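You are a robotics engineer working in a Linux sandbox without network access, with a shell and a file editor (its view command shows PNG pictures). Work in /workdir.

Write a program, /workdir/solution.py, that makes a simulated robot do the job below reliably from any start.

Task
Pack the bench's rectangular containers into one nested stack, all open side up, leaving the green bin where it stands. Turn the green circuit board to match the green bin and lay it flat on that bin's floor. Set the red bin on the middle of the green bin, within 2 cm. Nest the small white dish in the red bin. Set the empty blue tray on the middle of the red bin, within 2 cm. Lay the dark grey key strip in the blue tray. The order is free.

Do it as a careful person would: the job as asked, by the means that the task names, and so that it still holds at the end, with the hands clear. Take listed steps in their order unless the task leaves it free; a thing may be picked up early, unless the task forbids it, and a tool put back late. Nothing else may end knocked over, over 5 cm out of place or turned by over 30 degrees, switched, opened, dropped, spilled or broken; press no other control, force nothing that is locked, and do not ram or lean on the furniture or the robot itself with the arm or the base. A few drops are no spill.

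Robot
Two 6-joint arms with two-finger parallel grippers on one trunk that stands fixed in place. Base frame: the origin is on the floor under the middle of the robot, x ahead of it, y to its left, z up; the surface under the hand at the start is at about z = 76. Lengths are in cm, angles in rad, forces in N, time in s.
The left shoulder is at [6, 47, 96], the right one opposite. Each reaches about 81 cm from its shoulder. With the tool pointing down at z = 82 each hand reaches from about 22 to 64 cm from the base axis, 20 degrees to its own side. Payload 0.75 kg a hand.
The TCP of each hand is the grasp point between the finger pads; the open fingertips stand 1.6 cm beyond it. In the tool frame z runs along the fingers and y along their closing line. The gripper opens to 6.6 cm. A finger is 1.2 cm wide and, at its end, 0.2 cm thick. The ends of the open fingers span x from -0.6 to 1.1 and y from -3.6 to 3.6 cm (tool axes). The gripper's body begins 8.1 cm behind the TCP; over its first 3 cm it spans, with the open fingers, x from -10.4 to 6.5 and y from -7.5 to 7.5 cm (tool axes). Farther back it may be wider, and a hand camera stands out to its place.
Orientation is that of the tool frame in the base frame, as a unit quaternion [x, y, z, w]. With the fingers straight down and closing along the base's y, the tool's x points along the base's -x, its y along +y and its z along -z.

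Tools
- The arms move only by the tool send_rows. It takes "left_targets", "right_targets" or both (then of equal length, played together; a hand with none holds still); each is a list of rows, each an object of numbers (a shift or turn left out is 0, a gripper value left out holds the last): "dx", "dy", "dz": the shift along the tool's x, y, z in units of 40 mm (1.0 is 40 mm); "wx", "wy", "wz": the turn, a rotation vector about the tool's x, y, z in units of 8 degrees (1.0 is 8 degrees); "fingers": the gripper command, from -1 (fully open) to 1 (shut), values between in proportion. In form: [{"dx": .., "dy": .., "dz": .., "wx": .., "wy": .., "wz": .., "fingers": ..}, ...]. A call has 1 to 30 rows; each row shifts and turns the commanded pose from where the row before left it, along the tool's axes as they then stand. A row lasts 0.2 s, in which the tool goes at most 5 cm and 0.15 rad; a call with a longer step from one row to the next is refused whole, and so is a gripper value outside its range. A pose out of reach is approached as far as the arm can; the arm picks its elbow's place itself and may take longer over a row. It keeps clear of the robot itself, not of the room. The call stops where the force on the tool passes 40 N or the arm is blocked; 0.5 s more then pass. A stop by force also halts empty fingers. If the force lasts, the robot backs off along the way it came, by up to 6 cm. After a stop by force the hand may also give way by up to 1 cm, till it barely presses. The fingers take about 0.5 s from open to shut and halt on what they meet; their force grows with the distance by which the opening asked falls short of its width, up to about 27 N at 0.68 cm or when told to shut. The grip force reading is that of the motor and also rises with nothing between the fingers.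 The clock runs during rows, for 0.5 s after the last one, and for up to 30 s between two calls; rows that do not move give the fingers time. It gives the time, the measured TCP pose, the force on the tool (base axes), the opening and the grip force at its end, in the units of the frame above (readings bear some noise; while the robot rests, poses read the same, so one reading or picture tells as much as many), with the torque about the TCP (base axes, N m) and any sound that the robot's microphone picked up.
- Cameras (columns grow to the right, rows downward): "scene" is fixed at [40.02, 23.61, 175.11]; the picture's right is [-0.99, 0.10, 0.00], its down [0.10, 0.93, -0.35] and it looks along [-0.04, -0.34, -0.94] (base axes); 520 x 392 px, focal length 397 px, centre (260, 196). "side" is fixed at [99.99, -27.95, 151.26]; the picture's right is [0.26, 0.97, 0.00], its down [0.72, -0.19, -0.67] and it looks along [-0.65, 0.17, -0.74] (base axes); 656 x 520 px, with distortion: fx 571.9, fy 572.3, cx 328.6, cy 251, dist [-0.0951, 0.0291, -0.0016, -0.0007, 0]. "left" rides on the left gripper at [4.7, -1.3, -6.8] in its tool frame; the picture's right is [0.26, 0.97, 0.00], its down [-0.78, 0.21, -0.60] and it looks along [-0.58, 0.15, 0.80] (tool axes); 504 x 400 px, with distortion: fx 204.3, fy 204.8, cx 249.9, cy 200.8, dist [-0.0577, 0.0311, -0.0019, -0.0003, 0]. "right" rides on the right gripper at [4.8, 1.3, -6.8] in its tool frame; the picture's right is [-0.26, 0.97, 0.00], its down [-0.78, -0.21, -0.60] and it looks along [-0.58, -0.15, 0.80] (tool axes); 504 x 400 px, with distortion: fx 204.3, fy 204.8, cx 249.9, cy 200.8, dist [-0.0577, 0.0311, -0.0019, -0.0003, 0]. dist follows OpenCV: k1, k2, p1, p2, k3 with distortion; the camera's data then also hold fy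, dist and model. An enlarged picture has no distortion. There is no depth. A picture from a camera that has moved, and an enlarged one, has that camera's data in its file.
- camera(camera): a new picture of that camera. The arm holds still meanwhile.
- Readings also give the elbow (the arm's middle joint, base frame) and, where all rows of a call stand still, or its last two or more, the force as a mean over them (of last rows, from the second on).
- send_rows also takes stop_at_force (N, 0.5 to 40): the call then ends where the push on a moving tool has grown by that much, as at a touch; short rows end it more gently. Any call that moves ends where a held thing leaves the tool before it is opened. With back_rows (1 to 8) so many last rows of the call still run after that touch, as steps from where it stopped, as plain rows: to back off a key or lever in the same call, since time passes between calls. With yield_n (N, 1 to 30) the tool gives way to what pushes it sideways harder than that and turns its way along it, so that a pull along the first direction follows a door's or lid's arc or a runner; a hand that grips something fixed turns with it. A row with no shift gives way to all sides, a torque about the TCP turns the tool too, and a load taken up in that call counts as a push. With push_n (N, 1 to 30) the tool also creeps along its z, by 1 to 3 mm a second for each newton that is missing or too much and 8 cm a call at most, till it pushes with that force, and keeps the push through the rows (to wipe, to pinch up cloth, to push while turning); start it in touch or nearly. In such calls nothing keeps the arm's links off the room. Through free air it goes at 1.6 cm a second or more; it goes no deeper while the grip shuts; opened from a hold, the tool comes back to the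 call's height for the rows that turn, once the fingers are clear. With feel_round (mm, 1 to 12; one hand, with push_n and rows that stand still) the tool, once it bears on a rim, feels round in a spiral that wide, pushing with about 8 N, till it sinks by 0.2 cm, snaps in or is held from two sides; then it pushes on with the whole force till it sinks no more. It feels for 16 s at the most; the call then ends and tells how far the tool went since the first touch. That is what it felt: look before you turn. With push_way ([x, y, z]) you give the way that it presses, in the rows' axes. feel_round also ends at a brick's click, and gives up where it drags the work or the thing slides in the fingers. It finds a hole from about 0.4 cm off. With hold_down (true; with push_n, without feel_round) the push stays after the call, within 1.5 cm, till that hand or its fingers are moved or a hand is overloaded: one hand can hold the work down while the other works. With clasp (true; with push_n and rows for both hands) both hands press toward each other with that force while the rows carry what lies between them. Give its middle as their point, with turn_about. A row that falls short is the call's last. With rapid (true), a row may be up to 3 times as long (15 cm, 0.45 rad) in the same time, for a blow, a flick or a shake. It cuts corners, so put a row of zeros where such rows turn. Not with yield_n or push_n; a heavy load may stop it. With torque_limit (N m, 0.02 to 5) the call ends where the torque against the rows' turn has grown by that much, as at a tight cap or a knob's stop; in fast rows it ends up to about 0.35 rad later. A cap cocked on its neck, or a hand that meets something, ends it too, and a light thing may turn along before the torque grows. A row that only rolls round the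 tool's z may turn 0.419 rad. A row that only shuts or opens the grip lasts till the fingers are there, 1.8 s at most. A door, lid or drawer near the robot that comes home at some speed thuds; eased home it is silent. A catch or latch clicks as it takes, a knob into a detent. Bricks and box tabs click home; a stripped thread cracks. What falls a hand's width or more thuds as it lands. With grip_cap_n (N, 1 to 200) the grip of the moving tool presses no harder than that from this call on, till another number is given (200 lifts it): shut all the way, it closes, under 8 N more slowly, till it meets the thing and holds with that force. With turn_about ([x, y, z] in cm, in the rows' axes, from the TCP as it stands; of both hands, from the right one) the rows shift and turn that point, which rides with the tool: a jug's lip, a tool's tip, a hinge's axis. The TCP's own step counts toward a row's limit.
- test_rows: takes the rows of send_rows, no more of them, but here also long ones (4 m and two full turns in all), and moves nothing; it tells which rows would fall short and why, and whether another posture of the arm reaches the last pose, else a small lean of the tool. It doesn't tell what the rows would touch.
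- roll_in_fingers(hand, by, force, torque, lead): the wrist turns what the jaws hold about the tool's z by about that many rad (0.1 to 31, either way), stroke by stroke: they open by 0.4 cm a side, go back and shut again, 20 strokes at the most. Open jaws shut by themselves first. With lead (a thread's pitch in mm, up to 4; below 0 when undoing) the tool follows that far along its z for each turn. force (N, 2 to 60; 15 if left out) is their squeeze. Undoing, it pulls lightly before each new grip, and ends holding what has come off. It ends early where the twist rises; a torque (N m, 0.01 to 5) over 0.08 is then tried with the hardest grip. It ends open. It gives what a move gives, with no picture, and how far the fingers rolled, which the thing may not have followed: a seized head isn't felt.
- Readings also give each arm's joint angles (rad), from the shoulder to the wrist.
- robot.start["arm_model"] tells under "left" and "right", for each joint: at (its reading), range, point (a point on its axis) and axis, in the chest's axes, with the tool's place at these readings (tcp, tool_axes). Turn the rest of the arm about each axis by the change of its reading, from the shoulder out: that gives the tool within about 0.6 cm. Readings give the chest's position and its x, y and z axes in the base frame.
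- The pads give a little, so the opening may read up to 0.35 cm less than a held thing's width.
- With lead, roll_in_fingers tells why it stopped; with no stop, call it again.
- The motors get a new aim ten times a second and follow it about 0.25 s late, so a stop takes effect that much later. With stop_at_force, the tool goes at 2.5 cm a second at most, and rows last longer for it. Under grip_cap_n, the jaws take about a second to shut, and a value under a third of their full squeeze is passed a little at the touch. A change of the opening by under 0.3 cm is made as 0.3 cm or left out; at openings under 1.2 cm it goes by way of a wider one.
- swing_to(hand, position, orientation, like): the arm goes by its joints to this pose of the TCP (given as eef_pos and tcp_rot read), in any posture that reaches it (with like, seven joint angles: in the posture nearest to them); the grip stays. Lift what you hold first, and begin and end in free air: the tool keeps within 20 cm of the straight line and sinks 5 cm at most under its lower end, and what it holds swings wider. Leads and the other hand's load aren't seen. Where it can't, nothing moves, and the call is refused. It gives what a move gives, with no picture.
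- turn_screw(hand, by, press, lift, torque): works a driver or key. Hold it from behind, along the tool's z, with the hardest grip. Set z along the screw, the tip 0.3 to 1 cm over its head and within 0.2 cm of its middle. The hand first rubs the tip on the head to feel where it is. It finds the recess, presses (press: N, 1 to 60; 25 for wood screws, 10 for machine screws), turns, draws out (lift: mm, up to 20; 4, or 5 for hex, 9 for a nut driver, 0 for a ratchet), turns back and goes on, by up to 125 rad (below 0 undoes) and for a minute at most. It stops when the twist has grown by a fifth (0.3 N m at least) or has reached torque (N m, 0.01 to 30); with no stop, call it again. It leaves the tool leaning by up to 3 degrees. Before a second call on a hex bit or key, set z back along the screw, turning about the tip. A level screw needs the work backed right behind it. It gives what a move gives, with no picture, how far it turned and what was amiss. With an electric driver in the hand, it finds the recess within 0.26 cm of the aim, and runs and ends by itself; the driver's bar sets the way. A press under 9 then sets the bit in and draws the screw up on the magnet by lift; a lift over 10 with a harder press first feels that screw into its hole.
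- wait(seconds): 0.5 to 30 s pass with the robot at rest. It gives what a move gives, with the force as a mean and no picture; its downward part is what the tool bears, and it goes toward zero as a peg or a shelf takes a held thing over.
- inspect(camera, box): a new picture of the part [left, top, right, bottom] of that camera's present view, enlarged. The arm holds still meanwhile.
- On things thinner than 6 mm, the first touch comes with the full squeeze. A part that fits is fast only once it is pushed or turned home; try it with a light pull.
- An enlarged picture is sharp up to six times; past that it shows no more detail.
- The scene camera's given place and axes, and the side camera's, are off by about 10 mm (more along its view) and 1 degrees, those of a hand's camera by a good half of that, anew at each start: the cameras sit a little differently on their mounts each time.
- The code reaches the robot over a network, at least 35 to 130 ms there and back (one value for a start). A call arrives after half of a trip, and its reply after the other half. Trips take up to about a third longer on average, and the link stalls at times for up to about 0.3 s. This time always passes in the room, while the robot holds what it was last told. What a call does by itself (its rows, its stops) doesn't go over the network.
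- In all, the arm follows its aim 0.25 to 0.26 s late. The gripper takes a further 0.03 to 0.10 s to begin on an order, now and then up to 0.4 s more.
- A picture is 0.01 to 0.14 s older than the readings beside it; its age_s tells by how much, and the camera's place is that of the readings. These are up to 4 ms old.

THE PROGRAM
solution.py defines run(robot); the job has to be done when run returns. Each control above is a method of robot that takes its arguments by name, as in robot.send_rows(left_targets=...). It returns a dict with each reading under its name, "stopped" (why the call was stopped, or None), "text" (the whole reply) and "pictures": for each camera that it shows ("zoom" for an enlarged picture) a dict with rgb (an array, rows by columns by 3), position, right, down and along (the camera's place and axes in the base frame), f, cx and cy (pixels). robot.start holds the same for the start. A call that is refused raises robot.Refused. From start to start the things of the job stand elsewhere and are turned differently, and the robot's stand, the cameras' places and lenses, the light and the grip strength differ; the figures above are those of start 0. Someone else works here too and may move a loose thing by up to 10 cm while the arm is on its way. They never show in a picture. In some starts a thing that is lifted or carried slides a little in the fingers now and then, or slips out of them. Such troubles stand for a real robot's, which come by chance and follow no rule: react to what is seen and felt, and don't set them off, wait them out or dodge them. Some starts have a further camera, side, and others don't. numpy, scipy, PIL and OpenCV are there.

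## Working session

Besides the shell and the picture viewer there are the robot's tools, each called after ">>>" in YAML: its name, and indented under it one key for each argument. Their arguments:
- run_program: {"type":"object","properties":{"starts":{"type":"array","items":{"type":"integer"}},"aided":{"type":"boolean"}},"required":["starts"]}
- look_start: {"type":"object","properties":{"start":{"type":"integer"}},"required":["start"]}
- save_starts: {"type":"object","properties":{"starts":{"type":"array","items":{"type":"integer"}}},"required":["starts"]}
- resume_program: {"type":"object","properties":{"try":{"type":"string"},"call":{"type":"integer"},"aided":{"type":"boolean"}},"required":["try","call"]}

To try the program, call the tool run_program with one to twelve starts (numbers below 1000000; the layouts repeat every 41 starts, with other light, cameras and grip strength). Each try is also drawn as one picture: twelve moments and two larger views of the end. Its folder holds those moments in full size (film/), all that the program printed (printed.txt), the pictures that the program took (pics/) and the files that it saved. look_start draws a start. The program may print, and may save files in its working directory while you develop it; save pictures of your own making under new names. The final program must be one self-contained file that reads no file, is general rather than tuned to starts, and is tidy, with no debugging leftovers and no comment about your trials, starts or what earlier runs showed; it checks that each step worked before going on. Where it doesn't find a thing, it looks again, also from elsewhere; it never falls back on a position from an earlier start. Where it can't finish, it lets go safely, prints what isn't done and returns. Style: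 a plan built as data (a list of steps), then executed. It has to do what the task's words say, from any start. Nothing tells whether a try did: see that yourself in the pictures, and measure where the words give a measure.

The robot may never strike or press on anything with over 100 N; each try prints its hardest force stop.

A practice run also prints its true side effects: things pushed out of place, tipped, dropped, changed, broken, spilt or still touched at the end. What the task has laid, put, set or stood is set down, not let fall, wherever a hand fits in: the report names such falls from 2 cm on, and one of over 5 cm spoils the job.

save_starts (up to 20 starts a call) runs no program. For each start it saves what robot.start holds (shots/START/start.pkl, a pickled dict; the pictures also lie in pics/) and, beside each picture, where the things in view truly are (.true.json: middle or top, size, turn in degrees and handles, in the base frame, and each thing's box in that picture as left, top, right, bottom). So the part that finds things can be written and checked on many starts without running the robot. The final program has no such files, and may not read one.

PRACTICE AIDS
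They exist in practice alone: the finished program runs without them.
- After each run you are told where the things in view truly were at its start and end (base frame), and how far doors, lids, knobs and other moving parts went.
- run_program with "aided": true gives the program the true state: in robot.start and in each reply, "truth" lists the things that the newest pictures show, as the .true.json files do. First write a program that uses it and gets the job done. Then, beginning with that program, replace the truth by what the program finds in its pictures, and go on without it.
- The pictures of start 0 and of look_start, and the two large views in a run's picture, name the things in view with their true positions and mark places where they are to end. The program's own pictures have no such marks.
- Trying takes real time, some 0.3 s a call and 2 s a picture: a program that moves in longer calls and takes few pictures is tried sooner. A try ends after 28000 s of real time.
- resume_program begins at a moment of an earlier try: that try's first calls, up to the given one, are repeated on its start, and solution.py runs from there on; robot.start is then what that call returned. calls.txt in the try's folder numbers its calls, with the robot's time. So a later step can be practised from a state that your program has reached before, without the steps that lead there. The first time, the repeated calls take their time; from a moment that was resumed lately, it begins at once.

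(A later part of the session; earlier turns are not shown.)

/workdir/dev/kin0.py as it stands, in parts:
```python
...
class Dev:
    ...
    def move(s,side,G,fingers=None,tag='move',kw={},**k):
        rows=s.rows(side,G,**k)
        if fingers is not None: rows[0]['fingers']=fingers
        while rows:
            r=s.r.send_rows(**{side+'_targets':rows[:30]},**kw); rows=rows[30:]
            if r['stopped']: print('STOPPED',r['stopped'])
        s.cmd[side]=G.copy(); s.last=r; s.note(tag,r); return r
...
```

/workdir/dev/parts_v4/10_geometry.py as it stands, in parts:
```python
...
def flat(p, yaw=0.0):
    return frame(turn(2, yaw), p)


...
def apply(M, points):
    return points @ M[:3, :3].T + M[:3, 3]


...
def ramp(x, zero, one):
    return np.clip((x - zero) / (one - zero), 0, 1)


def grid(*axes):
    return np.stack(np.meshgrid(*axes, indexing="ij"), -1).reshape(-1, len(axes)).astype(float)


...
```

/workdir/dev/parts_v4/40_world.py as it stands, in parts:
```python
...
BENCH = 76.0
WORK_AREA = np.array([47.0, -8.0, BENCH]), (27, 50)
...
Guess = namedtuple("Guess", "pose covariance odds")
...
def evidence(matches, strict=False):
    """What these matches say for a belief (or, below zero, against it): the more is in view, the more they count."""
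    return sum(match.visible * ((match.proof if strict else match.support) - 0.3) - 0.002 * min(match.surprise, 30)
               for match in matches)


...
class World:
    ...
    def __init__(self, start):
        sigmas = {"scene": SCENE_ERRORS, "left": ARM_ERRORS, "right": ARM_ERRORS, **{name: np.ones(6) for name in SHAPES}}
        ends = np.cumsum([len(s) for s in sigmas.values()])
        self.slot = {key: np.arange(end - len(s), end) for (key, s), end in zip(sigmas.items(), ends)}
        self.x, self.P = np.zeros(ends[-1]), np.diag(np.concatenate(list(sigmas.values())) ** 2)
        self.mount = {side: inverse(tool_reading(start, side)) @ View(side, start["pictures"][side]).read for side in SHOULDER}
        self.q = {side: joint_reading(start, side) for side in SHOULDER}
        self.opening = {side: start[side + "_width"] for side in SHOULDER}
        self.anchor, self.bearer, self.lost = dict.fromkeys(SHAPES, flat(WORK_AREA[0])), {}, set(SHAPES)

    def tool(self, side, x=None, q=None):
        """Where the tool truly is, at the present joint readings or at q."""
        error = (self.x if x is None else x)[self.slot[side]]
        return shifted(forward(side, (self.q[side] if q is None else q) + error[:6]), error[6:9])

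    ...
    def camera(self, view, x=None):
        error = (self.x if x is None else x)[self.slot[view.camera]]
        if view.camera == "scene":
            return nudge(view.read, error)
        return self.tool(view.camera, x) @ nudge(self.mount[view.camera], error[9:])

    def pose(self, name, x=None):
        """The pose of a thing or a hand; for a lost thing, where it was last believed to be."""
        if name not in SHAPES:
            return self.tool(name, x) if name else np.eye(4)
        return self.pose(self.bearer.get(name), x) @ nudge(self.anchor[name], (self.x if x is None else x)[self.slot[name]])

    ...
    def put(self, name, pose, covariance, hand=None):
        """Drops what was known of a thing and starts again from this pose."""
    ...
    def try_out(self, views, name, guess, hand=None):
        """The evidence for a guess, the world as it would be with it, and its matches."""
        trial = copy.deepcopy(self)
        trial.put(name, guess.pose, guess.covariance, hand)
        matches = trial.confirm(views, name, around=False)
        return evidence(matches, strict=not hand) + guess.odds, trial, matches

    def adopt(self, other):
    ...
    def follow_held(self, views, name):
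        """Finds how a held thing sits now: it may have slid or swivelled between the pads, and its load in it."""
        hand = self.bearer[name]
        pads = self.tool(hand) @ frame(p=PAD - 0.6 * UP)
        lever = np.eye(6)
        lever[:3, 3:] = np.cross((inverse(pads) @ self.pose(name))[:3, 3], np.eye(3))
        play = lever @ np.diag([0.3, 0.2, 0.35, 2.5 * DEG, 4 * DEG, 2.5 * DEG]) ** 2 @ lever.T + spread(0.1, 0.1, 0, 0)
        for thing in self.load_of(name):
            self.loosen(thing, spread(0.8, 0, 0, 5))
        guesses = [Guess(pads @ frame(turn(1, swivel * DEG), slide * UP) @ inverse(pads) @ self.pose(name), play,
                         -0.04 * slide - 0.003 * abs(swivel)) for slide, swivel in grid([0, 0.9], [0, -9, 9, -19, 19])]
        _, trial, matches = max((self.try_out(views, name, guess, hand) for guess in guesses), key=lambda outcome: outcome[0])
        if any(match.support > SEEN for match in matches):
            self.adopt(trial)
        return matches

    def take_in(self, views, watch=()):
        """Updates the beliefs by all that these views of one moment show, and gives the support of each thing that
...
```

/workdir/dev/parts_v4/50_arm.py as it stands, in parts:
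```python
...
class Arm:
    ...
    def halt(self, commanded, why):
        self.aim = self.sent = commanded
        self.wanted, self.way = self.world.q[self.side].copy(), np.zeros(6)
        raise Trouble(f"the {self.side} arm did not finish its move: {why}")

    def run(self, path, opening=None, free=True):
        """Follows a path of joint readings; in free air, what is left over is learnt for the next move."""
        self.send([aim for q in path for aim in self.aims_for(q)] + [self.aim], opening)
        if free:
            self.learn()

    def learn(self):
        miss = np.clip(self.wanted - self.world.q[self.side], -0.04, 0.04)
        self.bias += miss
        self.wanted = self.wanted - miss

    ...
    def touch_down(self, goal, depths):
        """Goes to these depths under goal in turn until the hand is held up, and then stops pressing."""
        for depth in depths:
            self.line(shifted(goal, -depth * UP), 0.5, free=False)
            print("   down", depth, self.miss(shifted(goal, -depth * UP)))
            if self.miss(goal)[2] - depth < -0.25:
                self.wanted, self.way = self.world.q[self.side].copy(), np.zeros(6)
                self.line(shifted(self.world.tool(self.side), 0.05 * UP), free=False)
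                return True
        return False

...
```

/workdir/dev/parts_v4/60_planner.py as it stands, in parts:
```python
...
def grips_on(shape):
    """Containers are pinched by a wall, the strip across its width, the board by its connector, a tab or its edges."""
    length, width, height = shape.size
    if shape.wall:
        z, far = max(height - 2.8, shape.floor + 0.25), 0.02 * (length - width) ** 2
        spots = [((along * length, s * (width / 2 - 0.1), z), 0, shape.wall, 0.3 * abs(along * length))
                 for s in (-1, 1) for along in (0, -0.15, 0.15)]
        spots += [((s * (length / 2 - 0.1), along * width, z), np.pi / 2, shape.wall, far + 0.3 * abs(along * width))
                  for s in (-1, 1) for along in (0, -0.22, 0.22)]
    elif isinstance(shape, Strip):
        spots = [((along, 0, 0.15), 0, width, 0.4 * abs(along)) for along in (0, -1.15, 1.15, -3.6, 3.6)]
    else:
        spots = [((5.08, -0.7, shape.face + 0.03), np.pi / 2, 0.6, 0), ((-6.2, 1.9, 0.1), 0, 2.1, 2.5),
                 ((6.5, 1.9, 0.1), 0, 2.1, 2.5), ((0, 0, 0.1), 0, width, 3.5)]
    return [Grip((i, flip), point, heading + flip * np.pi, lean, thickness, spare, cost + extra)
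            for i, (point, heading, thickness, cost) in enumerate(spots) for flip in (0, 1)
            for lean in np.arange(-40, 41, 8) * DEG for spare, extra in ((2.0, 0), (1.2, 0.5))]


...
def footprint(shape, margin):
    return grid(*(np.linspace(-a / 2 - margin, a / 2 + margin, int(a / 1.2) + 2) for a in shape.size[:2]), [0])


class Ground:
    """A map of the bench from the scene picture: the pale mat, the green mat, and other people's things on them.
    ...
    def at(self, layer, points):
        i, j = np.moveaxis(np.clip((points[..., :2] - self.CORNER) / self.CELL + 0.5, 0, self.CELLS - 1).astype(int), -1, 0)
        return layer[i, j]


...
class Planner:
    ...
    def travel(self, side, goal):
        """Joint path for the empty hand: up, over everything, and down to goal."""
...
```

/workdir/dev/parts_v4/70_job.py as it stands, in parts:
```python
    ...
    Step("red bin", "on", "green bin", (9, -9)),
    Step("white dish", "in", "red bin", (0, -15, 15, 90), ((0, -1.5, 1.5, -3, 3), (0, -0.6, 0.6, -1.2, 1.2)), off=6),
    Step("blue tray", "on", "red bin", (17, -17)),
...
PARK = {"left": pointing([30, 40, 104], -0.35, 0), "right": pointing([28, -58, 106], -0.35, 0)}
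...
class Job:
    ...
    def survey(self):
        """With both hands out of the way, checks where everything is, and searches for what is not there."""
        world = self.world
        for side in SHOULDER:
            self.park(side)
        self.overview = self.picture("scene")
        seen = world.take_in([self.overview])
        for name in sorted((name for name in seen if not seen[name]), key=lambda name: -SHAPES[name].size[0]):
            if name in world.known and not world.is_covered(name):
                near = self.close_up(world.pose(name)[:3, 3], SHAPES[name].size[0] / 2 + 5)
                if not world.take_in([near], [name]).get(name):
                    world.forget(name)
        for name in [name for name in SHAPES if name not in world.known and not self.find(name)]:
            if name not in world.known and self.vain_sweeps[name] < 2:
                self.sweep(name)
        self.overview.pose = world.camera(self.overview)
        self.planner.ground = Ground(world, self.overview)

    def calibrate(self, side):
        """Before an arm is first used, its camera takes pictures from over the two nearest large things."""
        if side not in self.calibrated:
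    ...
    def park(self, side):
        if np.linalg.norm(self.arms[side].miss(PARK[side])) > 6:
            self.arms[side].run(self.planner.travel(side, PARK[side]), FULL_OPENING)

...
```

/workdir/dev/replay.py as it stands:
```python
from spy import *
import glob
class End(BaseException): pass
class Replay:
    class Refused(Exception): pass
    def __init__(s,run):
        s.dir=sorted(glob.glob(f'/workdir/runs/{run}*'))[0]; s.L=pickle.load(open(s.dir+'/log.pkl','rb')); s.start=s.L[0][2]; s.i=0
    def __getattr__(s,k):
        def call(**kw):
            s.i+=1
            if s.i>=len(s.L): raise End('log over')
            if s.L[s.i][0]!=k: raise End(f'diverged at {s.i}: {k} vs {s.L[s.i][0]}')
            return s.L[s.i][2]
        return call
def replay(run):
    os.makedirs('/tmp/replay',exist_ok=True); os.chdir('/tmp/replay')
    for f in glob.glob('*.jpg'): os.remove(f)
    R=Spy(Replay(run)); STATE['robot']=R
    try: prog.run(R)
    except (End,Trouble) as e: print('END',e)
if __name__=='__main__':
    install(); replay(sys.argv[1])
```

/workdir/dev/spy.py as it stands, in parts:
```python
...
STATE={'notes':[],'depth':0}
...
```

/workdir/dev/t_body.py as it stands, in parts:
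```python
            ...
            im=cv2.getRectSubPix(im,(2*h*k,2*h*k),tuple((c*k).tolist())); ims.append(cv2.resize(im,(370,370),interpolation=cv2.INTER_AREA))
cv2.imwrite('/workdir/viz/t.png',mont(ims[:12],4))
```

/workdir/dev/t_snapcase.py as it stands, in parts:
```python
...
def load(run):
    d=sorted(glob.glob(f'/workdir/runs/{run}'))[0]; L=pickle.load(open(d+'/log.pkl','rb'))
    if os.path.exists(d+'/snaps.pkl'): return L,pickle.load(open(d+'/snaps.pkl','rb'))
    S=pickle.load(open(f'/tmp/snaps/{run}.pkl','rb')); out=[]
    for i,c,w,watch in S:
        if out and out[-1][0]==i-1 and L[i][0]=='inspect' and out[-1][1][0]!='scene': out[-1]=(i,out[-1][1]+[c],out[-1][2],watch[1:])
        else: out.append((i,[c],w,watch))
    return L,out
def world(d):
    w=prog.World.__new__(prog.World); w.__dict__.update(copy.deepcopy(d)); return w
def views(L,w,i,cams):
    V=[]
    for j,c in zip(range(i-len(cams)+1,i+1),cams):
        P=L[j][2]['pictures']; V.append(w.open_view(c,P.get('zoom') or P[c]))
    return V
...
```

```bash
cd /workdir/dev && export OMP_NUM_THREADS=1 OPENBLAS_NUM_THREADS=1; cut -c1-200 ../runs/015_start37/debug.txt | sed -n '12,48p'; cat > t_miss2.py <<'E'
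from replay import *
import io, contextlib
out=[]
L0=prog.Arm.learn
def learn(s):
    a=s.world.tool(s.side,q=s.wanted); b=s.world.tool(s.side)
    out.append((STATE['robot'].n,s.side[0],np.round(a[:3,3]-b[:3,3],1),np.round(b[:3,3]),((s.wanted-s.world.q[s.side])*1000).round(),(s.bias*1000).round(),s.way.round(1)))
    L0(s)
prog.Arm.learn=learn
with contextlib.redirect_stdout(io.StringIO()): replay(sys.argv[1])
for o in out:
    if o[0]<int(sys.argv[2]): print(*o)
E
python t_miss2.py 015_start37 145
```

```text
[9] s: <key 1r 0s E0.24 v1.0s0.53 @34.2,-27.3,76.0 t0> | found
[9] seek circu M0.59@[37.88 16.18 75.48], M0.48@[ 58.39 -27.05  75.49], M0.48@[ 58.34 -31.48  75.46]
[10] s: <circu 1r 0s E0.42 v1.0s0.72 @37.9,16.5,75.2 t1> | found
[14] l: circu v1.0s0.65 | blue v0.4s0.60
[14] l: blue v1.0s0.65 | green v0.8s0.60 | red v0.7s0.68 | white v0.3s0.54 | key v0.3s0.79
calibrated left 7s [-1.27  0.46 -0.11  3.14  1.93 -0.39] [ 0.38 -0.91  0.33]
plan the circuit board in the green bin 7.2 left [36.   6.  75.5] (0, 0) [ 0.  0. -1.]
[16] l: circu v0.9s0.80
[19] l: circu v0.6s0.82
   at [ 0.01 -0.06  0.  ]
   gripped 0.6 [0.02 0.01 0.  ]
[23] l+s: circu v0.5s0.85
   held [-0.01  0.01  0.07 -0.   -0.   -0.  ] 0.6 0.8466691546732817
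[26] l+s: circu v0.5s0.79
   held [-0.03  0.01  0.08 -0.   -0.   -0.  ] 0.6 0.7942969419644235
[30] l+s: circu v0.5s0.79
   held [-0.03  0.01  0.09 -0.    0.   -0.  ] 0.6 0.7916477914283497
   down 0.2 [-0.19  0.22 -0.16]
   down 0.45 [-0.2   0.23 -0.22]
   down 0.7 [-0.2   0.23 -0.36]
[38] l: circu v0.9s0.61 | blue v0.2s0.75
[40] s: green v1.0s0.60 | red v1.0s0.62 | blue v1.0s0.62 | white v1.0s0.38 | circu v1.0s0.36 | key v1.0s0.17
[41] s: green v0.5s0.35 | blue v0.4s0.75 | key v1.0s0.52
[45] r: red v0.8s0.65 | green v0.7s0.53 | blue v0.2s0.44
[45] r: green v0.9s0.63 | red v0.9s0.65 | blue v0.8s0.43 | white v0.7s0.63
calibrated right 5s [-0.91 -0.1  -0.04  1.48  1.77 -7.34] [ 0.   -0.69  0.17]
plan the circuit board in the green bin 1.5 right False (0, 0) [ 0.    0.14 -0.99]
[47] r: circu v1.0s0.76 | blue v0.4s0.66
[50] r: circu v0.8s0.81 | blue v0.1s0.65
   at [ 0.15  0.05 -0.12]
   gripped 0.6 [ 0.16 -0.01 -0.07]
[54] r+s: circu v0.7s0.86/v0.2s0.79
   held [-0.11 -0.04  0.15  0.    0.01 -0.01] 0.6 0.8610019520063175
[55] STOP stopped in row 7 (right hand): the held thing left the tool; the commanded pose is now the measured one
While putting the circuit board in the green bin: the right arm did not finish its move: stopped in row 7 (right hand): the held thing left the tool.
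[60] s: green v1.0s0.61 | red v1.0s0.63 | blue v1.0s0.61 | white v1.0s0.38 | key v1.0s0.16
[61] s: green v0.5s0.36 | blue v0.4s0.75 | key v1.0s0.52
1 l [0.  0.1 0. ] [ 30.  40. 106.] [ 5. -0. -1. -3.  1.  7.] [0. 0. 0. 0. 0. 0.] [-1. -1.  1. -1.  1.  1.]
2 r [-0.1 -0.   0.2] [ 28. -58. 107.] [  6. -11.   1. -10.  -3.   5.] [0. 0. 0. 0. 0. 0.] [-1. -1. -1.  1.  1. -1.]
11 l [-0.2 -0.2  0.5] [ 40.  15. 100.] [-3. -6. -6. -5.  7. -7.] [ 5. -0. -1. -3.  1.  7.] [-1.  1. -1. -1. -1. -1.]
13 l [-0.1  0.1  0.3] [43. -5. 98.] [  2. -11.  12. -10.  -9.   4.] [ 2. -6. -7. -8.  7.  0.] [-1.  1. -1. -1. -1.  1.]
15 l [-0.2 -0.1 -0.6] [36. 12. 84.] [-8. 13. -2. 10. -3. -2.] [  4. -17.   5. -18.  -2.   4.] [ 1.   1.   1.  -1.  -1.  -0.5]
18 l [-0.  -0.   0.1] [36. 12. 79.] [ 1. -3.  2. -6. -1.  6.] [-4. -4.  4. -8. -5.  2.] [-1.   1.   1.   1.  -1.   0.7]
24 l [ 0.2 -0.2  0.4] [37.  1. 80.] [ 2. -3. -9. -3.  2. -5.] [ -2.  -6.   6. -14.  -6.   8.] [-1.  1. -1.  1.  1. -1.]
27 l [ 0.1 -0.   0. ] [37.  1. 80.] [ 1.  0. -1. -2.  1.  0.] [  0.  -9.  -3. -17.  -3.   3.] [-0.1  1.  -1.  -0.1 -1.  -1. ]
28 l [ 0.1 -0.   0.1] [37.  1. 79.] [-1. -4.  2.  3. -3.  0.] [  1.  -9.  -4. -19.  -3.   3.] [ 0.8  1.   0.5 -1.  -1.  -0.9]
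36 l [-0.1  0.1 -0.3] [37.  1. 86.] [-0.  6. -1. -1.  5.  6.] [  1. -12.  -2. -15.  -6.   3.] [ 1.  -1.  -1.  -0.5  1.   0.2]
39 l [ 0.   0.4 -0.3] [ 30.  39. 106.] [9. 5. 6. 9. 1. 6.] [  1.  -6.  -3. -16.  -1.  10.] [ 1. -1.  1.  1.  1.  1.]
42 r [-0.  -0.1 -0.3] [ 52. -44. 102.] [-3.  1.  9.  5. -7. -2.] [  6. -11.   1. -10.  -3.   5.] [ 1.  1. -1. -1. -1.  1.]
44 r [ 0.1 -0.2  0.2] [ 49. -27. 101.] [-5. -2. -4.  2.  1. -5.] [ 3. -9. 10. -5. -9.  3.] [ 1.  1. -1.  1.  1.  1.]
46 r [-0.4  0.1 -0.2] [37.  1. 84.] [ 3.  4. -2. 11.  7.  3.] [ -2. -11.   6.  -3.  -8.  -2.] [ 1.  1.  1. -1. -1.  1.]
49 r [-0.1 -0.1  0. ] [37.  1. 79.] [ -1. -10.  19.   3. -15.  -2.] [ 1. -7.  3.  8. -1.  1.] [-1.  1.  1.  1. -1.  1.]
57 r [ 0.4  0.  -0.7] [36.  1. 95.] [  0.  28. -26. -16.  11.   4.] [ -0. -17.  22.  11. -16.  -1.] [ 0.  0. -1.  1.  1. -1.]
59 r [-0.2  0.5  0.6] [ 29. -59. 107.] [ 34. -23.  -1. -24.   6.  29.] [-0. 10. -3. -4. -5.  4.] [-1. -1.  1.  1.  1. -1.]
64 r [ 1.1 -1.2 -1.4] [36.  0. 85.] [-36.  21.   6.  28.  -0. -33.] [ 34. -12.  -4. -28.   1.  32.] [ 1.  1.  1. -1. -1.  1.]
67 r [ 0.  -0.  -0.1] [37. -1. 79.] [-1. -0.  5. -1. -7.  2.] [-2.  9.  2. -0.  1. -1.] [-1.  1.  1.  1. -1. -1.]
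73 r [0.3 0.  0.6] [ 52. -29.  87.] [  3.  -7.  -9. -13.   3.   3.] [-3.  9.  6. -1. -6.  1.] [-1.  1. -1.  1.  1. -1.]
76 r [-0.1 -0.2 -0.1] [ 52. -28.  80.] [-1. -3. 11. -7. -6.  5.] [ -0.   2.  -3. -15.  -3.   4.] [ 1.  1.  1.  1. -1. -1.]
79 r [-0.   0.   0.2] [ 52. -29.  80.] [ 0. -4. -1. -1.  5.  7.] [ -1.  -1.   7. -21.  -9.  10.] [-0.7 -0.8  1.   0.5 -1.  -1. ]
83 r [ 0.2  0.3 -0. ] [ 52. -29.  87.] [  2.  11. -19.   6.  12.  -5.] [ -1.  -5.   7. -22.  -3.  16.] [ 0. -1. -1. -1.  1.  1.]
86 r [-0.1  0.4  0.2] [ 28. -59. 107.] [ 23. -19.   9. -12.  -5.  12.] [  1.   7. -13. -15.   9.  12.] [-1. -1.  1. -1.  1.  1.]
89 r [ 0.1 -0.6 -0.9] [ 34. -26.  85.] [-23.  24.   4.  18.  -6. -17.] [ 24. -12.  -3. -27.   4.  24.] [ 1.  1.  1.  1. -1. -1.]
92 r [ 0.1 -0.1  0.1] [ 34. -26.  79.] [ -1.  -2.  -2. -13.   5.  18.] [ 1. 11.  1. -9. -2.  7.] [-1.  1.  1.  1. -1. -1.]
94 r [0.  0.1 0. ] [ 34. -26.  79.] [ -1.   1.  -3.   8.   2. -16.] [  0.   9.  -1. -23.   4.  25.] [-1.   1.  -0.3 -1.  -1.   1. ]
99 r [-0.   0.2  0. ] [ 30. -11.  80.] [-0.  2. -6. 10.  3. -1.] [ -0.  10.  -4. -14.   5.   9.] [ 1.  1. -1. -1.  1.  1.]
102 r [-0.  0.  0.] [ 30. -10.  79.] [ -1.  -4.   8.   6. -12.  -7.] [ -0.  13. -10.  -4.   8.   9.] [ 0.6  1.  -0.9  1.  -1.  -1. ]
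108 r [0.1 0.  0.2] [ 30. -10.  86.] [ 0. -2. -6. -5.  7.  7.] [-1.  8. -2.  1. -4.  1.] [-0. -1. -1. -1.  1.  1.]
111 r [-0.1  0.3  0.4] [ 28. -58. 107.] [ 29. -19.   3. -24.  -4.  20.] [-1.  6. -8. -3.  3.  8.] [-1. -1.  1. -1.  1.  1.]
114 r [-0.2 -0.9 -0.6] [ 51. -49.  90.] [-20.   7.   9.   1. -10. -10.] [ 28. -13.  -4. -27.  -1.  28.] [ 1.  1. -1. -1. -1.  1.]
117 r [-0.  -0.2  0. ] [ 51. -49.  85.] [ -3.   4. -10.  -2.  17.   6.] [  8.  -6.   5. -26. -11.  18.] [-1.  1.  1. -1. -1. -1.]
119 r [ 0.1 -0.   0.1] [ 51. -50.  84.] [-0. -1. -1. -0. -5. -3.] [  5.  -1.  -5. -28.   6.  25.] [-1.  1. -1. -1.  1.  1.]
124 r [-0.2  0.1 -0.3] [ 49. -33.  90.] [ -1.   0.  11.   7. -10. -11.] [  4.  -3.  -6. -29.   1.  21.] [ 1.   1.  -1.  -0.7  1.   1. ]
127 r [-0.  -0.2 -0.2] [ 49. -33.  88.] [-4.  5. -1.  1.  5.  2.] [  4.  -3.   5. -21.  -9.  10.] [-0.  1.  1.  1. -1. -1.]
133 r [-0.   0.2  0.2] [ 49. -33.  95.] [ 4. -3. -3. -0.  4.  1.] [  0.   3.   4. -20.  -4.  12.] [ 0.  -1.  -1.  -0.3  1.  -0.5]
136 r [0.2 0.6 0.4] [ 28. -59. 107.] [27. -8. -6. -2.  4. 18.] [  4.  -1.   0. -21.  -1.  13.] [-1. -1.  1. -1.  1. -1.]
139 r [-0.1 -1.  -0.5] [ 37. -44.  86.] [-31.  16.   1.  -3.   2. -18.] [ 31.  -9.  -6. -23.   4.  32.] [ 1.  1.  1. -1. -1.  1.]
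142 r [-0.1 -0.1  0.1] [ 37. -45.  80.] [  2.  -4.   3. -13.   2.  24.] [  1.   7.  -4. -26.   6.  14.] [-1.  1.  1. -1. -1. -1.]
144 r [0.  0.1 0. ] [ 36. -45.  80.] [ 2. -0.  0.  1. -1. -5.] [  2.   3.  -1. -39.   7.  38.] [ 0.3  1.   1.  -1.  -1.   1. ]
```

```bash
cd /workdir/dev && cat > /tmp/f.py <<'E'
import pickle,sys,numpy as np
np.set_printoptions(precision=2,suppress=True,linewidth=200)
L=pickle.load(open(f'/workdir/runs/{sys.argv[1]}/log.pkl','rb'))
for i in map(int,sys.argv[3:]):
    k,kw,r=L[i]; s=sys.argv[2]
    rows=kw[s+'_targets']
    print(i,len(rows),np.array(r[s+'_eef_pos']),'F',np.array(r[s+'_wrist_force']),'q',np.array(r[s+'_joint angles']),'elbow',r[s+'_elbow'], 't',r['clock'])
    print('     last rows',[np.round([row.get(a,0) for a in 'dx dy dz wx wy wz'.split()],2).tolist() for row in rows[-5:]])
E
python /tmp/f.py 015_start37 right 2 58 59 86 111 136; python /tmp/f.py 015_start33 left 14 24 37 70 80 93
```

```text
2 12 [ 28.44 -58.11 107.38] F [ 2.6  0.  -5.8] q [-0.47 -0.35  0.    1.89  0.01  1.62 -0.12] elbow [1.81, -44.91, 126.2] t 5.3
     last rows [[0.04, -0.58, -0.01, 0.01, -0.01, 0.31], [0.04, -0.37, -0.01, 0.0, -0.0, 0.2], [0.03, -0.23, -0.01, 0.0, -0.0, 0.12], [0.0, 0.0, 0.0, 0.0, -0.0, -0.0], [0.0, 0.0, 0.0, -0.0, 0.0, 0.0]]
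58 3 [36.63  2.16 95.6 ] F [ 0.2  0.7 -0.1] q [ 1.05  0.76  0.    0.76 -0.1   1.48  0.89] elbow [18.4, -25.4, 113.69] t 106.0
     last rows [[0.0, 0.0, 0.0, 0.0, 0.0, 0.0], [0.0, 0.0, 0.0, 0.0, 0.0, 0.0], [0.0, 0.0, 0.0, 0.0, 0.0, 0.0]]
59 30 [ 28.96 -58.17 106.74] F [13.3 -4.5  5.7] q [-0.45 -0.35  0.    1.91 -0.    1.57  0.01] elbow [1.7, -44.91, 126.21] t 112.7
     last rows [[0.21, -0.26, 0.03, -0.0, 0.04, 0.11], [0.18, -0.2, 0.03, -0.0, 0.03, 0.09], [0.16, -0.17, 0.03, -0.0, 0.03, 0.08], [-0.0, -0.0, 0.0, 0.0, 0.0, 0.0], [0.0, 0.0, 0.0, 0.0, -0.0, -0.0]]
86 25 [ 28.93 -57.89 107.01] F [12.9 -4.9  4.6] q [-0.43 -0.35  0.    1.9  -0.01  1.59  0.04] elbow [1.71, -45.01, 126.21] t 166.6
     last rows [[0.32, -0.23, -0.1, 0.05, 0.03, 0.58], [0.24, -0.18, -0.07, 0.04, 0.02, 0.44], [0.19, -0.15, -0.05, 0.03, 0.02, 0.36], [0.0, 0.0, 0.0, -0.0, 0.0, 0.0], [0.0, 0.0, 0.0, 0.0, -0.0, 0.0]]
111 26 [ 28.88 -57.78 106.94] F [10.7 -2.9  3. ] q [-0.44 -0.35  0.    1.9   0.    1.59  0.03] elbow [1.69, -44.99, 126.21] t 214.7
     last rows [[0.2, -0.31, -0.11, 0.03, 0.05, 0.38], [0.16, -0.24, -0.08, 0.02, 0.04, 0.3], [0.13, -0.21, -0.07, 0.02, 0.03, 0.26], [0.0, 0.0, 0.0, -0.0, 0.0, 0.0], [0.0, 0.0, 0.0, 0.0, 0.0, 0.0]]
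136 16 [ 28.51 -58.33 107.06] F [12.4 -3.8  4.3] q [-0.45 -0.36  0.    1.91 -0.02  1.58  0.02] elbow [1.41, -44.79, 126.19] t 254.6
     last rows [[0.33, -0.34, -0.08, 0.01, 0.03, 0.22], [0.23, -0.23, -0.05, 0.01, 0.02, 0.16], [0.18, -0.17, -0.03, 0.01, 0.02, 0.12], [0.0, 0.0, 0.0, 0.0, -0.0, -0.0], [0.0, 0.0, 0.0, 0.0, -0.0, -0.0]]
14 14 [57.91 19.19 84.93] F [ 4.3 -1.9  5.4] q [ 0.41  0.69  0.    1.32  0.36  0.75 -0.54] elbow [27.69, 37.59, 115.4] t 41.5
     last rows [[0.25, 0.42, 0.16, 0.01, -0.07, -0.57], [0.14, 0.26, 0.09, 0.0, -0.04, -0.34], [0.18, 0.07, 0.35, -0.03, 0.0, 0.0], [0.18, 0.07, 0.35, -0.03, 0.0, -0.02], [0.0, 0.0, 0.0, 0.0, 0.0, -0.0]]
24 24 [37.59 -4.   81.63] F [-11.2  23.4   2.5] q [ 1.08  0.88  0.    1.02 -0.22  1.01  1.01] elbow [18.69, 23.31, 110.51] t 54.7
     last rows [[0.14, -0.27, -0.01, -0.08, 0.02, -0.14], [0.12, -0.21, -0.01, -0.06, 0.02, -0.11], [0.09, -0.16, -0.01, -0.05, 0.02, -0.08], [0.08, -0.14, -0.01, -0.04, 0.01, -0.07], [0.0, 0.0, 0.0, -0.0, -0.0, -0.0]]
37 21 [ 31.33  37.76 106.7 ] F [12.  -5.2  4.9] q [ 0.25 -0.31  0.    1.88  0.13  1.55 -0.05] elbow [2.49, 47.88, 126.42] t 72.1
     last rows [[0.31, 0.13, -0.07, 0.1, 0.05, 0.07], [0.25, 0.09, -0.05, 0.08, 0.03, 0.05], [0.21, 0.07, -0.03, 0.07, 0.03, 0.05], [-0.0, -0.0, 0.0, 0.0, 0.0, -0.0], [0.0, 0.0, 0.0, 0.0, 0.0, 0.0]]
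70 20 [49.36  0.78 86.98] F [ 4.6 -2.4  4.9] q [ 0.66  0.87  0.    0.96  0.64  1.   -1.12] elbow [27.2, 30.61, 110.7] t 145.2
     last rows [[-0.11, -0.0, 0.44, 0.04, -0.12, 0.27], [-0.07, -0.01, 0.34, 0.03, -0.09, 0.2], [-0.05, -0.01, 0.29, 0.02, -0.08, 0.17], [0.28, 0.01, 0.3, 0.02, 0.05, -0.06], [0.0, 0.0, 0.0, 0.0, -0.0, 0.0]]
80 9 [39.82 -0.76 80.98] F [ 13.8 -15.1  -9. ] q [ 0.86  0.71  0.    1.48  0.59  0.49 -0.76] elbow [21.58, 28.69, 114.9] t 156.8
     last rows [[0.08, -0.58, 0.1, -0.3, 0.07, -0.51], [0.12, -0.57, 0.08, -0.29, 0.07, -0.5], [0.1, -0.37, 0.03, -0.2, 0.05, -0.33], [0.06, -0.18, 0.01, -0.1, 0.03, -0.16], [0.0, 0.0, 0.0, -0.0, 0.0, 0.0]]
93 20 [ 30.84  37.45 106.23] F [11.9 -5.2  4.4] q [ 0.25 -0.33  0.    1.91  0.15  1.54 -0.07] elbow [2.22, 47.99, 126.3] t 173.2
     last rows [[0.34, 0.17, -0.14, -0.09, 0.12, -0.29], [0.26, 0.13, -0.1, -0.07, 0.09, -0.23], [0.22, 0.11, -0.08, -0.06, 0.08, -0.19], [0.0, 0.0, 0.0, 0.0, 0.0, 0.0], [0.0, 0.0, 0.0, 0.0, 0.0, 0.0]]
```

View /workdir/runs/015_start37/v060_scene.jpg

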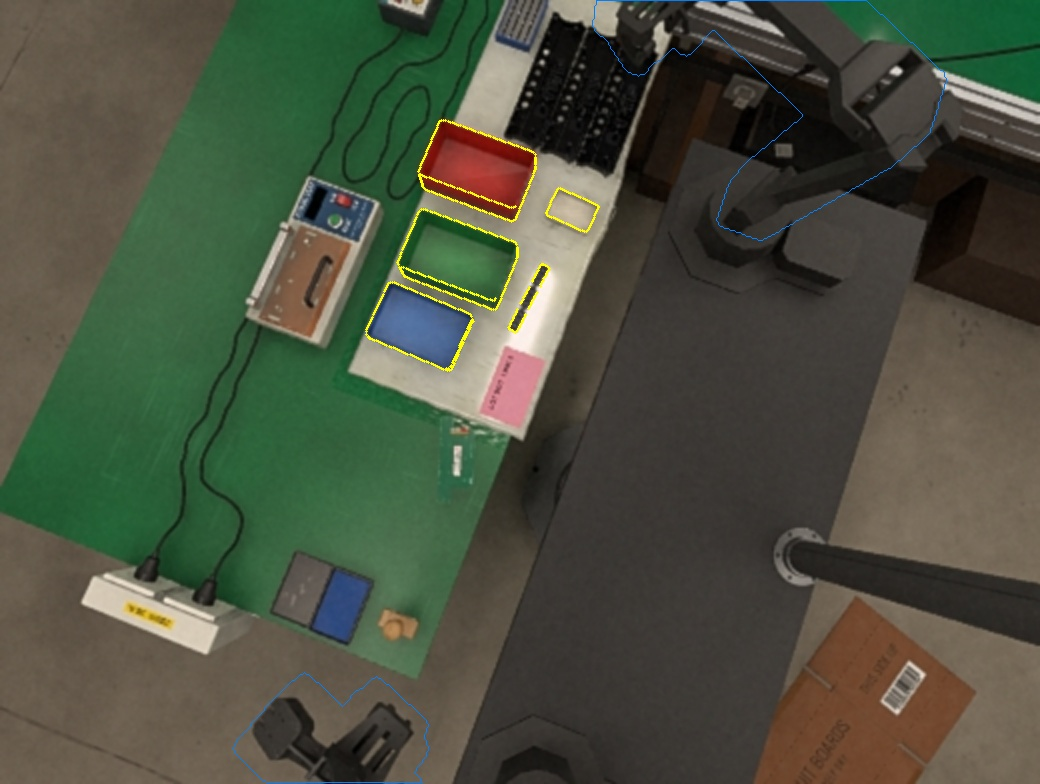

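```bash
cd /workdir/dev && cat t_slips.py && python t_slips.py 2>&1 | tail -70 | cut -c1-220
```

```text
from dbg import *
import glob,re
for d in sorted(glob.glob('/workdir/runs/01[2-9]_*')):
    if not __import__('os').path.exists(d+'/debug.txt'): continue
    out=[];name=None;last=None
    for l in open(d+'/debug.txt'):
        if l.startswith('plan'): name=l.split()[2][:5]+':'+('l' if ' left ' in l else 'r'); last=None; k=0; out.append('|'+name)
        m=re.match(r'\s+held \[(.*?)\]',l)
        if m:
            v=np.array(m.group(1).split(),float); k+=1
            dv=v-(last if last is not None else 0)
            if np.linalg.norm(dv[:3])>0.35 or np.linalg.norm(dv[3:])>0.08: out.append(f'#{k}(z{dv[2]:.1f} x{dv[0]:.1f} r{np.degrees(dv[4]):.0f})')
            last=v
        if 'STOP' in l and 'left the tool' in l and l.startswith('['): out.append('SLIP@'+re.search(r'row (\d+)',l).group(1))
    print(d.split('/')[-1].replace('start',''),' '.join(out))
012_10 |white:r |key:r |circu:l |circu:l |circu:r |key:r |red:r |blue:r #3(z0.5 x0.4 r4)
012_11 |circu:l #1(z0.2 x-0.2 r1) |circu:r #1(z0.2 x0.4 r1) |white:r |key:r |red:r #1(z0.2 x0.3 r1) |blue:r
012_22 |circu:l |circu:r |white:r |key:r #2(z0.2 x0.3 r5) |red:r |white:r |blue:r |key:r
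012_29 |circu:l |circu:r |white:r |key:r |key:r |red:r |blue:r #1(z0.3 x0.2 r1)
012_7 |circu:l |circu:l |circu:r |white:r |key:r |red:r |blue:r
012_9 |circu:l |circu:l |circu:l |circu:l |circu:l |circu:l |circu:r |white:r |key:r |red:r |blue:r
013_12 |circu:l |circu:r |white:r |key:r |red:r |blue:r #1(z0.9 x0.5 r-1) #3(z-0.7 x-0.3 r2)
013_13 |circu:l |circu:r #7(z0.1 x0.2 r6) |circu:r |white:r |key:r |red:r |blue:r
013_15 |circu:l SLIP@5 |circu:l |circu:r |white:r |key:r |red:r |blue:r
013_16 |circu:l #2(z0.4 x0.1 r-11) |circu:r |white:r #3(z0.7 x-0.0 r-1) |key:r |red:r #2(z-0.5 x-0.1 r-1) #3(z-0.5 x0.1 r0) #5(z0.4 x0.1 r3) |red:r |blue:r
013_17 |circu:l |circu:r |circu:r |white:r |key:r |red:r |blue:r
013_18 |circu:l |circu:r SLIP@5 |circu:r |white:r #2(z-0.4 x-1.9 r-16) #3(z0.7 x1.7 r0) #4(z-0.0 x-0.1 r2) #5(z0.4 x0.7 r26) #6(z0.5 x-0.2 r-10) |white:r |key:r |red:r #1(z-0.2 x0.2 r1) #3(z0.4 x0.1 r1) |circu:r SLIP@8
013_19 |circu:l |circu:r |white:r |key:r |red:r |blue:r
013_20 |circu:l SLIP@7 |circu:l |circu:r |white:r |key:r |key:r |red:r #2(z0.5 x0.2 r0) |blue:r
013_6 |circu:l |circu:l |circu:r #2(z0.2 x-0.0 r-6) |white:r |key:r |red:r |blue:r #2(z0.3 x0.1 r-5)
013_8 |circu:l |circu:r |white:r |key:r |red:r |blue:r #2(z-0.6 x-0.3 r1) #3(z0.6 x0.3 r-1)
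014_18 |circu:l |circu:r #2(z0.2 x-0.1 r-6) |white:r |key:r |red:r #3(z-0.1 x0.4 r3) |blue:r #1(z-0.1 x-0.4 r-3) #2(z0.5 x0.1 r2) #3(z0.6 x0.1 r-1)
014_21 |circu:l |circu:r |white:r |key:r |red:r |blue:r #3(z0.1 x-0.1 r-5)
014_23 |circu:r |circu:l |circu:r SLIP@7 |circu:r #1(z-0.1 x0.3 r7) |white:r |key:r |red:r #1(z-0.1 x-0.3 r-1) |blue:r
014_24 |circu:l |circu:r |white:r |key:r |red:r #2(z1.0 x-0.0 r-1) |blue:r
014_25 |circu:l |circu:r #1(z0.2 x-0.4 r0) |white:r #3(z0.5 x0.0 r2) |key:r |red:r |blue:r #1(z0.6 x-0.2 r3) #2(z-0.4 x-0.0 r-2)
014_26 |circu:l SLIP@11 |circu:l |circu:r |white:r |key:r |red:r |blue:r #2(z0.4 x-0.1 r-4)
014_27 |circu:l |circu:l |circu:r |white:r |key:r |red:r #2(z0.7 x0.1 r1) |blue:r
014_28 |circu:l |circu:r |circu:r |white:r |key:r |red:r |blue:r #1(z-0.3 x0.1 r6) #2(z0.3 x-0.0 r-5)
015_26 |circu:l |circu:l SLIP@6 |circu:l |circu:r |key:r |red:r |white:r |blue:r |key:r
015_30 |circu:l |circu:r |key:r |red:r #2(z0.4 x-0.1 r0) |white:r |blue:r |key:r
015_31 |circu:l SLIP@6 |circu:l |circu:r |red:r |white:r #2(z0.8 x-0.1 r-1) |blue:r |key:r #2(z0.5 x-0.2 r-10)
015_32 |circu:l |circu:r |red:r #2(z-0.3 x0.0 r2) |white:r |blue:r |key:r
015_33 |circu:l #2(z0.1 x0.2 r5) |circu:r |blue:l |red:r #2(z0.5 x0.1 r1) |white:r #2(z0.3 x0.1 r0) |blue:r |key:r
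015_37 |circu:l |circu:r SLIP@7 |circu:r |key:r |red:r |white:r SLIP@23 |white:r |white:r |white:r |white:r |key:r
015_38 |circu:l |circu:r SLIP@8 |circu:r |key:r |key:r |red:r #2(z0.8 x-0.1 r1) |white:r |blue:r |key:r
015_40 |circu:l |circu:r |red:r #2(z-0.0 x0.6 r6) #3(z-0.2 x-0.5 r-5) |white:r |blue:r #2(z0.3 x0.2 r-3) #3(z0.3 x-0.2 r-5) #4(z-0.6 x0.2 r7) #6(z-0.0 x0.0 r5) #7(z0.4 x0.0 r-11) |blue:r |key:r
```

```bash
cd /workdir/dev && python - <<'E'
import re
def sub(f,a,b):
    s=open('parts/'+f).read(); assert s.count(a)==1,(f,a,s.count(a)); open('parts/'+f,'w').write(s.replace(a,b))
sub('60_planner.py',"max(height - 2.8, shape.floor + 0.25)","max(height - 2.8, shape.floor)")
# blocked hand
sub('50_arm.py','''    def learn(self):
        miss =''','''    def learn(self):
        if self.miss(self.world.tool(self.side, q=self.wanted))[2] < -1.2:
            self.halt(self.sent, "something holds it up")
        miss =''')
sub('70_job.py',"self.arms[side].run(self.planner.travel(side, PARK[side]), FULL_OPENING)","self.arms[side].run(self.planner.travel(side, PARK[side]), FULL_OPENING, learn=False)")
s=open('parts/50_arm.py').read()
s=s.replace("opening=None, free=True):","opening=None, learn=True):").replace("        if free:\n","        if learn:\n").replace("free=False","learn=False")
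s=s.replace('"""Follows a path of joint readings; in free air, what is left over is learnt for the next move."""','"""Follows a path of joint readings; learn says that it ends in free air, so that what is left over is the\n        arm\'s own and can be allowed for in the next move."""')
open('parts/50_arm.py','w').write(s)
s=open('parts/70_job.py').read().replace("free=False","learn=False"); open('parts/70_job.py','w').write(s)
# false finds
sub('40_world.py','''        self.anchor, self.bearer, self.lost = dict.fromkeys(SHAPES, flat(WORK_AREA[0])), {}, set(SHAPES)
''','''        self.anchor, self.bearer, self.lost = dict.fromkeys(SHAPES, flat(WORK_AREA[0])), {}, set(SHAPES)
        self.ground = None  # the bench as it was when all the things were first known
''')
sub('40_world.py','''        return evidence(matches, strict=not hand) + guess.odds, trial, matches
''','''        return evidence(matches, strict=not hand) + guess.odds - (0 if hand else trial.doubt(name)), trial, matches

    def doubt(self, name):
        """Evidence against a thing that would reach into the bench, or lie where something else stands."""
        points = apply(self.pose(name), footprint(SHAPES[name], 0))
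        taken = self.ground.at(self.ground.clutter, points).mean() if self.ground and not self.bearer[name] else 0
        return 0.5 * ramp(points[:, 2].min(), BENCH - 1.5, BENCH - 3) * -1 + 0.8 * taken
''')
E
grep -n "def doubt" -A6 parts/40_world.py
```

```text
224:    def doubt(self, name):
225-        """Evidence against a thing that would reach into the bench, or lie where something else stands."""
226-        points = apply(self.pose(name), footprint(SHAPES[name], 0))
227-        taken = self.ground.at(self.ground.clutter, points).mean() if self.ground and not self.bearer[name] else 0
228-        return 0.5 * ramp(points[:, 2].min(), BENCH - 1.5, BENCH - 3) * -1 + 0.8 * taken
229-
230-    def adopt(self, other):
```

```bash
cd /workdir/dev && python - <<'E'
def sub(f,a,b):
    s=open('parts/'+f).read(); assert s.count(a)==1,(f,a,s.count(a)); open('parts/'+f,'w').write(s.replace(a,b))
sub('40_world.py',"BENCH - 3) * -1 + 0.8 * taken","BENCH - 3) + 0.8 * taken")
sub('70_job.py','''        self.planner.ground = Ground(world, self.overview)
''','''        self.planner.ground = Ground(world, self.overview)
        if not world.lost and not world.ground:
            world.ground = self.planner.ground
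''')
sub('40_world.py','''                         -0.04 * slide - 0.003 * abs(swivel)) for slide, swivel in grid([0, 0.9], [0, -9, 9, -19, 19])]
''','''                         -0.04 * slide - 0.003 * abs(swivel)) for slide, swivel in grid([0, 0.9], [0, -9, 9, -19, 19])]
        guesses.append(Guess(self.pose(name), 0.15 * play, 0.02))
''')
E
./build.sh; cat dbg.py; cat > t_ground.py <<'E'
"""Clutter maps at the first survey, with the doubt of each thing at its true place and on the tester."""
from spy import *
from t_snapcase import *
ims=[]
for run in sys.argv[1:]:
    L,S=load(run)
    # first overview after the first survey
    i,cams,d,watch=[s for s in S if s[1]==['scene'] and L[s[0]][0]=='camera'][1]
    w=world(d); w.ground=None; v=views(L,w,i,cams)[0]; w.take_in([v]); v.pose=w.camera(v); g=prog.Ground(w,v); w.ground=g
    t=copy.deepcopy(w); t.put('white dish',prog.flat([68.5,-28.7,76],0.),np.eye(6))
    print(run,[round(float(w.doubt(n)),2) for n in w.known],'tester',round(float(t.doubt('white dish')),2))
    im=np.zeros(g.light.shape+(3,),np.uint8); im[g.light]=200; im[g.green]=(0,120,0); im[g.clutter]=(0,0,255); ims.append(cv2.resize(im,None,fx=2,fy=2,interpolation=0))
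cv2.imwrite('/workdir/viz/t.png',np.vstack([np.hstack(ims[i:i+2]) for i in range(0,len(ims),2)]))
E
export OMP_NUM_THREADS=1 OPENBLAS_NUM_THREADS=1; python t_ground.py 015_start37 015_start30 015_start31 015_start32 015_start33 015_start40
```

```text
import sys; sys.path.insert(0,'/workdir/dev'); sys.path.insert(0,'/workdir')
import pickle, numpy as np, cv2, json
from prog import *
from mont import mont
np.set_printoptions(precision=2,suppress=True,linewidth=170)
NAMES={'red reject bin':'red bin','green tested bin':'green bin','key strip tray':'blue tray','screw dish':'white dish','circuit board':'circuit board','silicone key strip':'key strip'}
def true_poses(things):
    out={}
    for t in things:
        if t['name'] in NAMES and 'centre' in t:
            n=NAMES[t['name']]; yaw=t['yaw']+(90 if t['size'][1]>t['size'][0] else 0)
            out[n]=flat(t['centre'][:2]+[t['foot_top_z'][0]],yaw*DEG)
    return out
def tool_read(r,side): return frame(Rotation.from_quat(r[side+'_tcp_rot']).as_matrix(),r[side+'_eef_pos'])
def canvas(view,k=2):
    im=np.clip(view.rgb[:,:,::-1],0,255).astype(np.uint8).copy()
    cs,_=cv2.findContours((view.covered>.5).astype(np.uint8),cv2.RETR_LIST,cv2.CHAIN_APPROX_NONE)
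    im=cv2.resize(im,None,fx=k,fy=k,interpolation=cv2.INTER_CUBIC)
    cv2.drawContours(im,[(c*k).astype(np.int32) for c in cs],-1,(255,128,0),1)
    return im
def dot(im,u,col,k=2,r=1): cv2.circle(im,tuple(np.round((np.clip(u,-9999,9999)+.5)*k-.5).astype(int).tolist()),r,col,-1)
def draw(im,view,shape,M,col=(0,255,255),k=2):
    for P,*_ in shape.edges(apply(inverse(M),view.pose[:3,3])):
        if len(P):
            for u in view.pixels(apply(M,P)): dot(im,u,col,k)
def draw_match(im,view,shape,m,k=2):
    draw(im,view,shape,m.pose,k=k)
    if hasattr(m,'rows'):
        for u,w in zip(m.rows[:,3:5],m.weights):
            if w>.15: dot(im,u,(255,0,255),k)
015_start37 [0.0, 0.0, 0.0, 0.0, 0.0, 0.0] tester 0.67
015_start30 [0.0, 0.0, 0.0, 0.0, 0.0, 0.0] tester 0.37
015_start31 [0.0, 0.0, 0.0, 0.0, 0.0] tester 0.09
015_start32 [0.0, 0.0, 0.0, 0.0, 0.0, 0.0] tester 0.39
015_start33 [0.0, 0.0, 0.0, 0.0, 0.0, 0.0] tester 0.0
015_start40 [0.0, 0.0, 0.0, 0.0, 0.0, 0.0] tester 0.55
```

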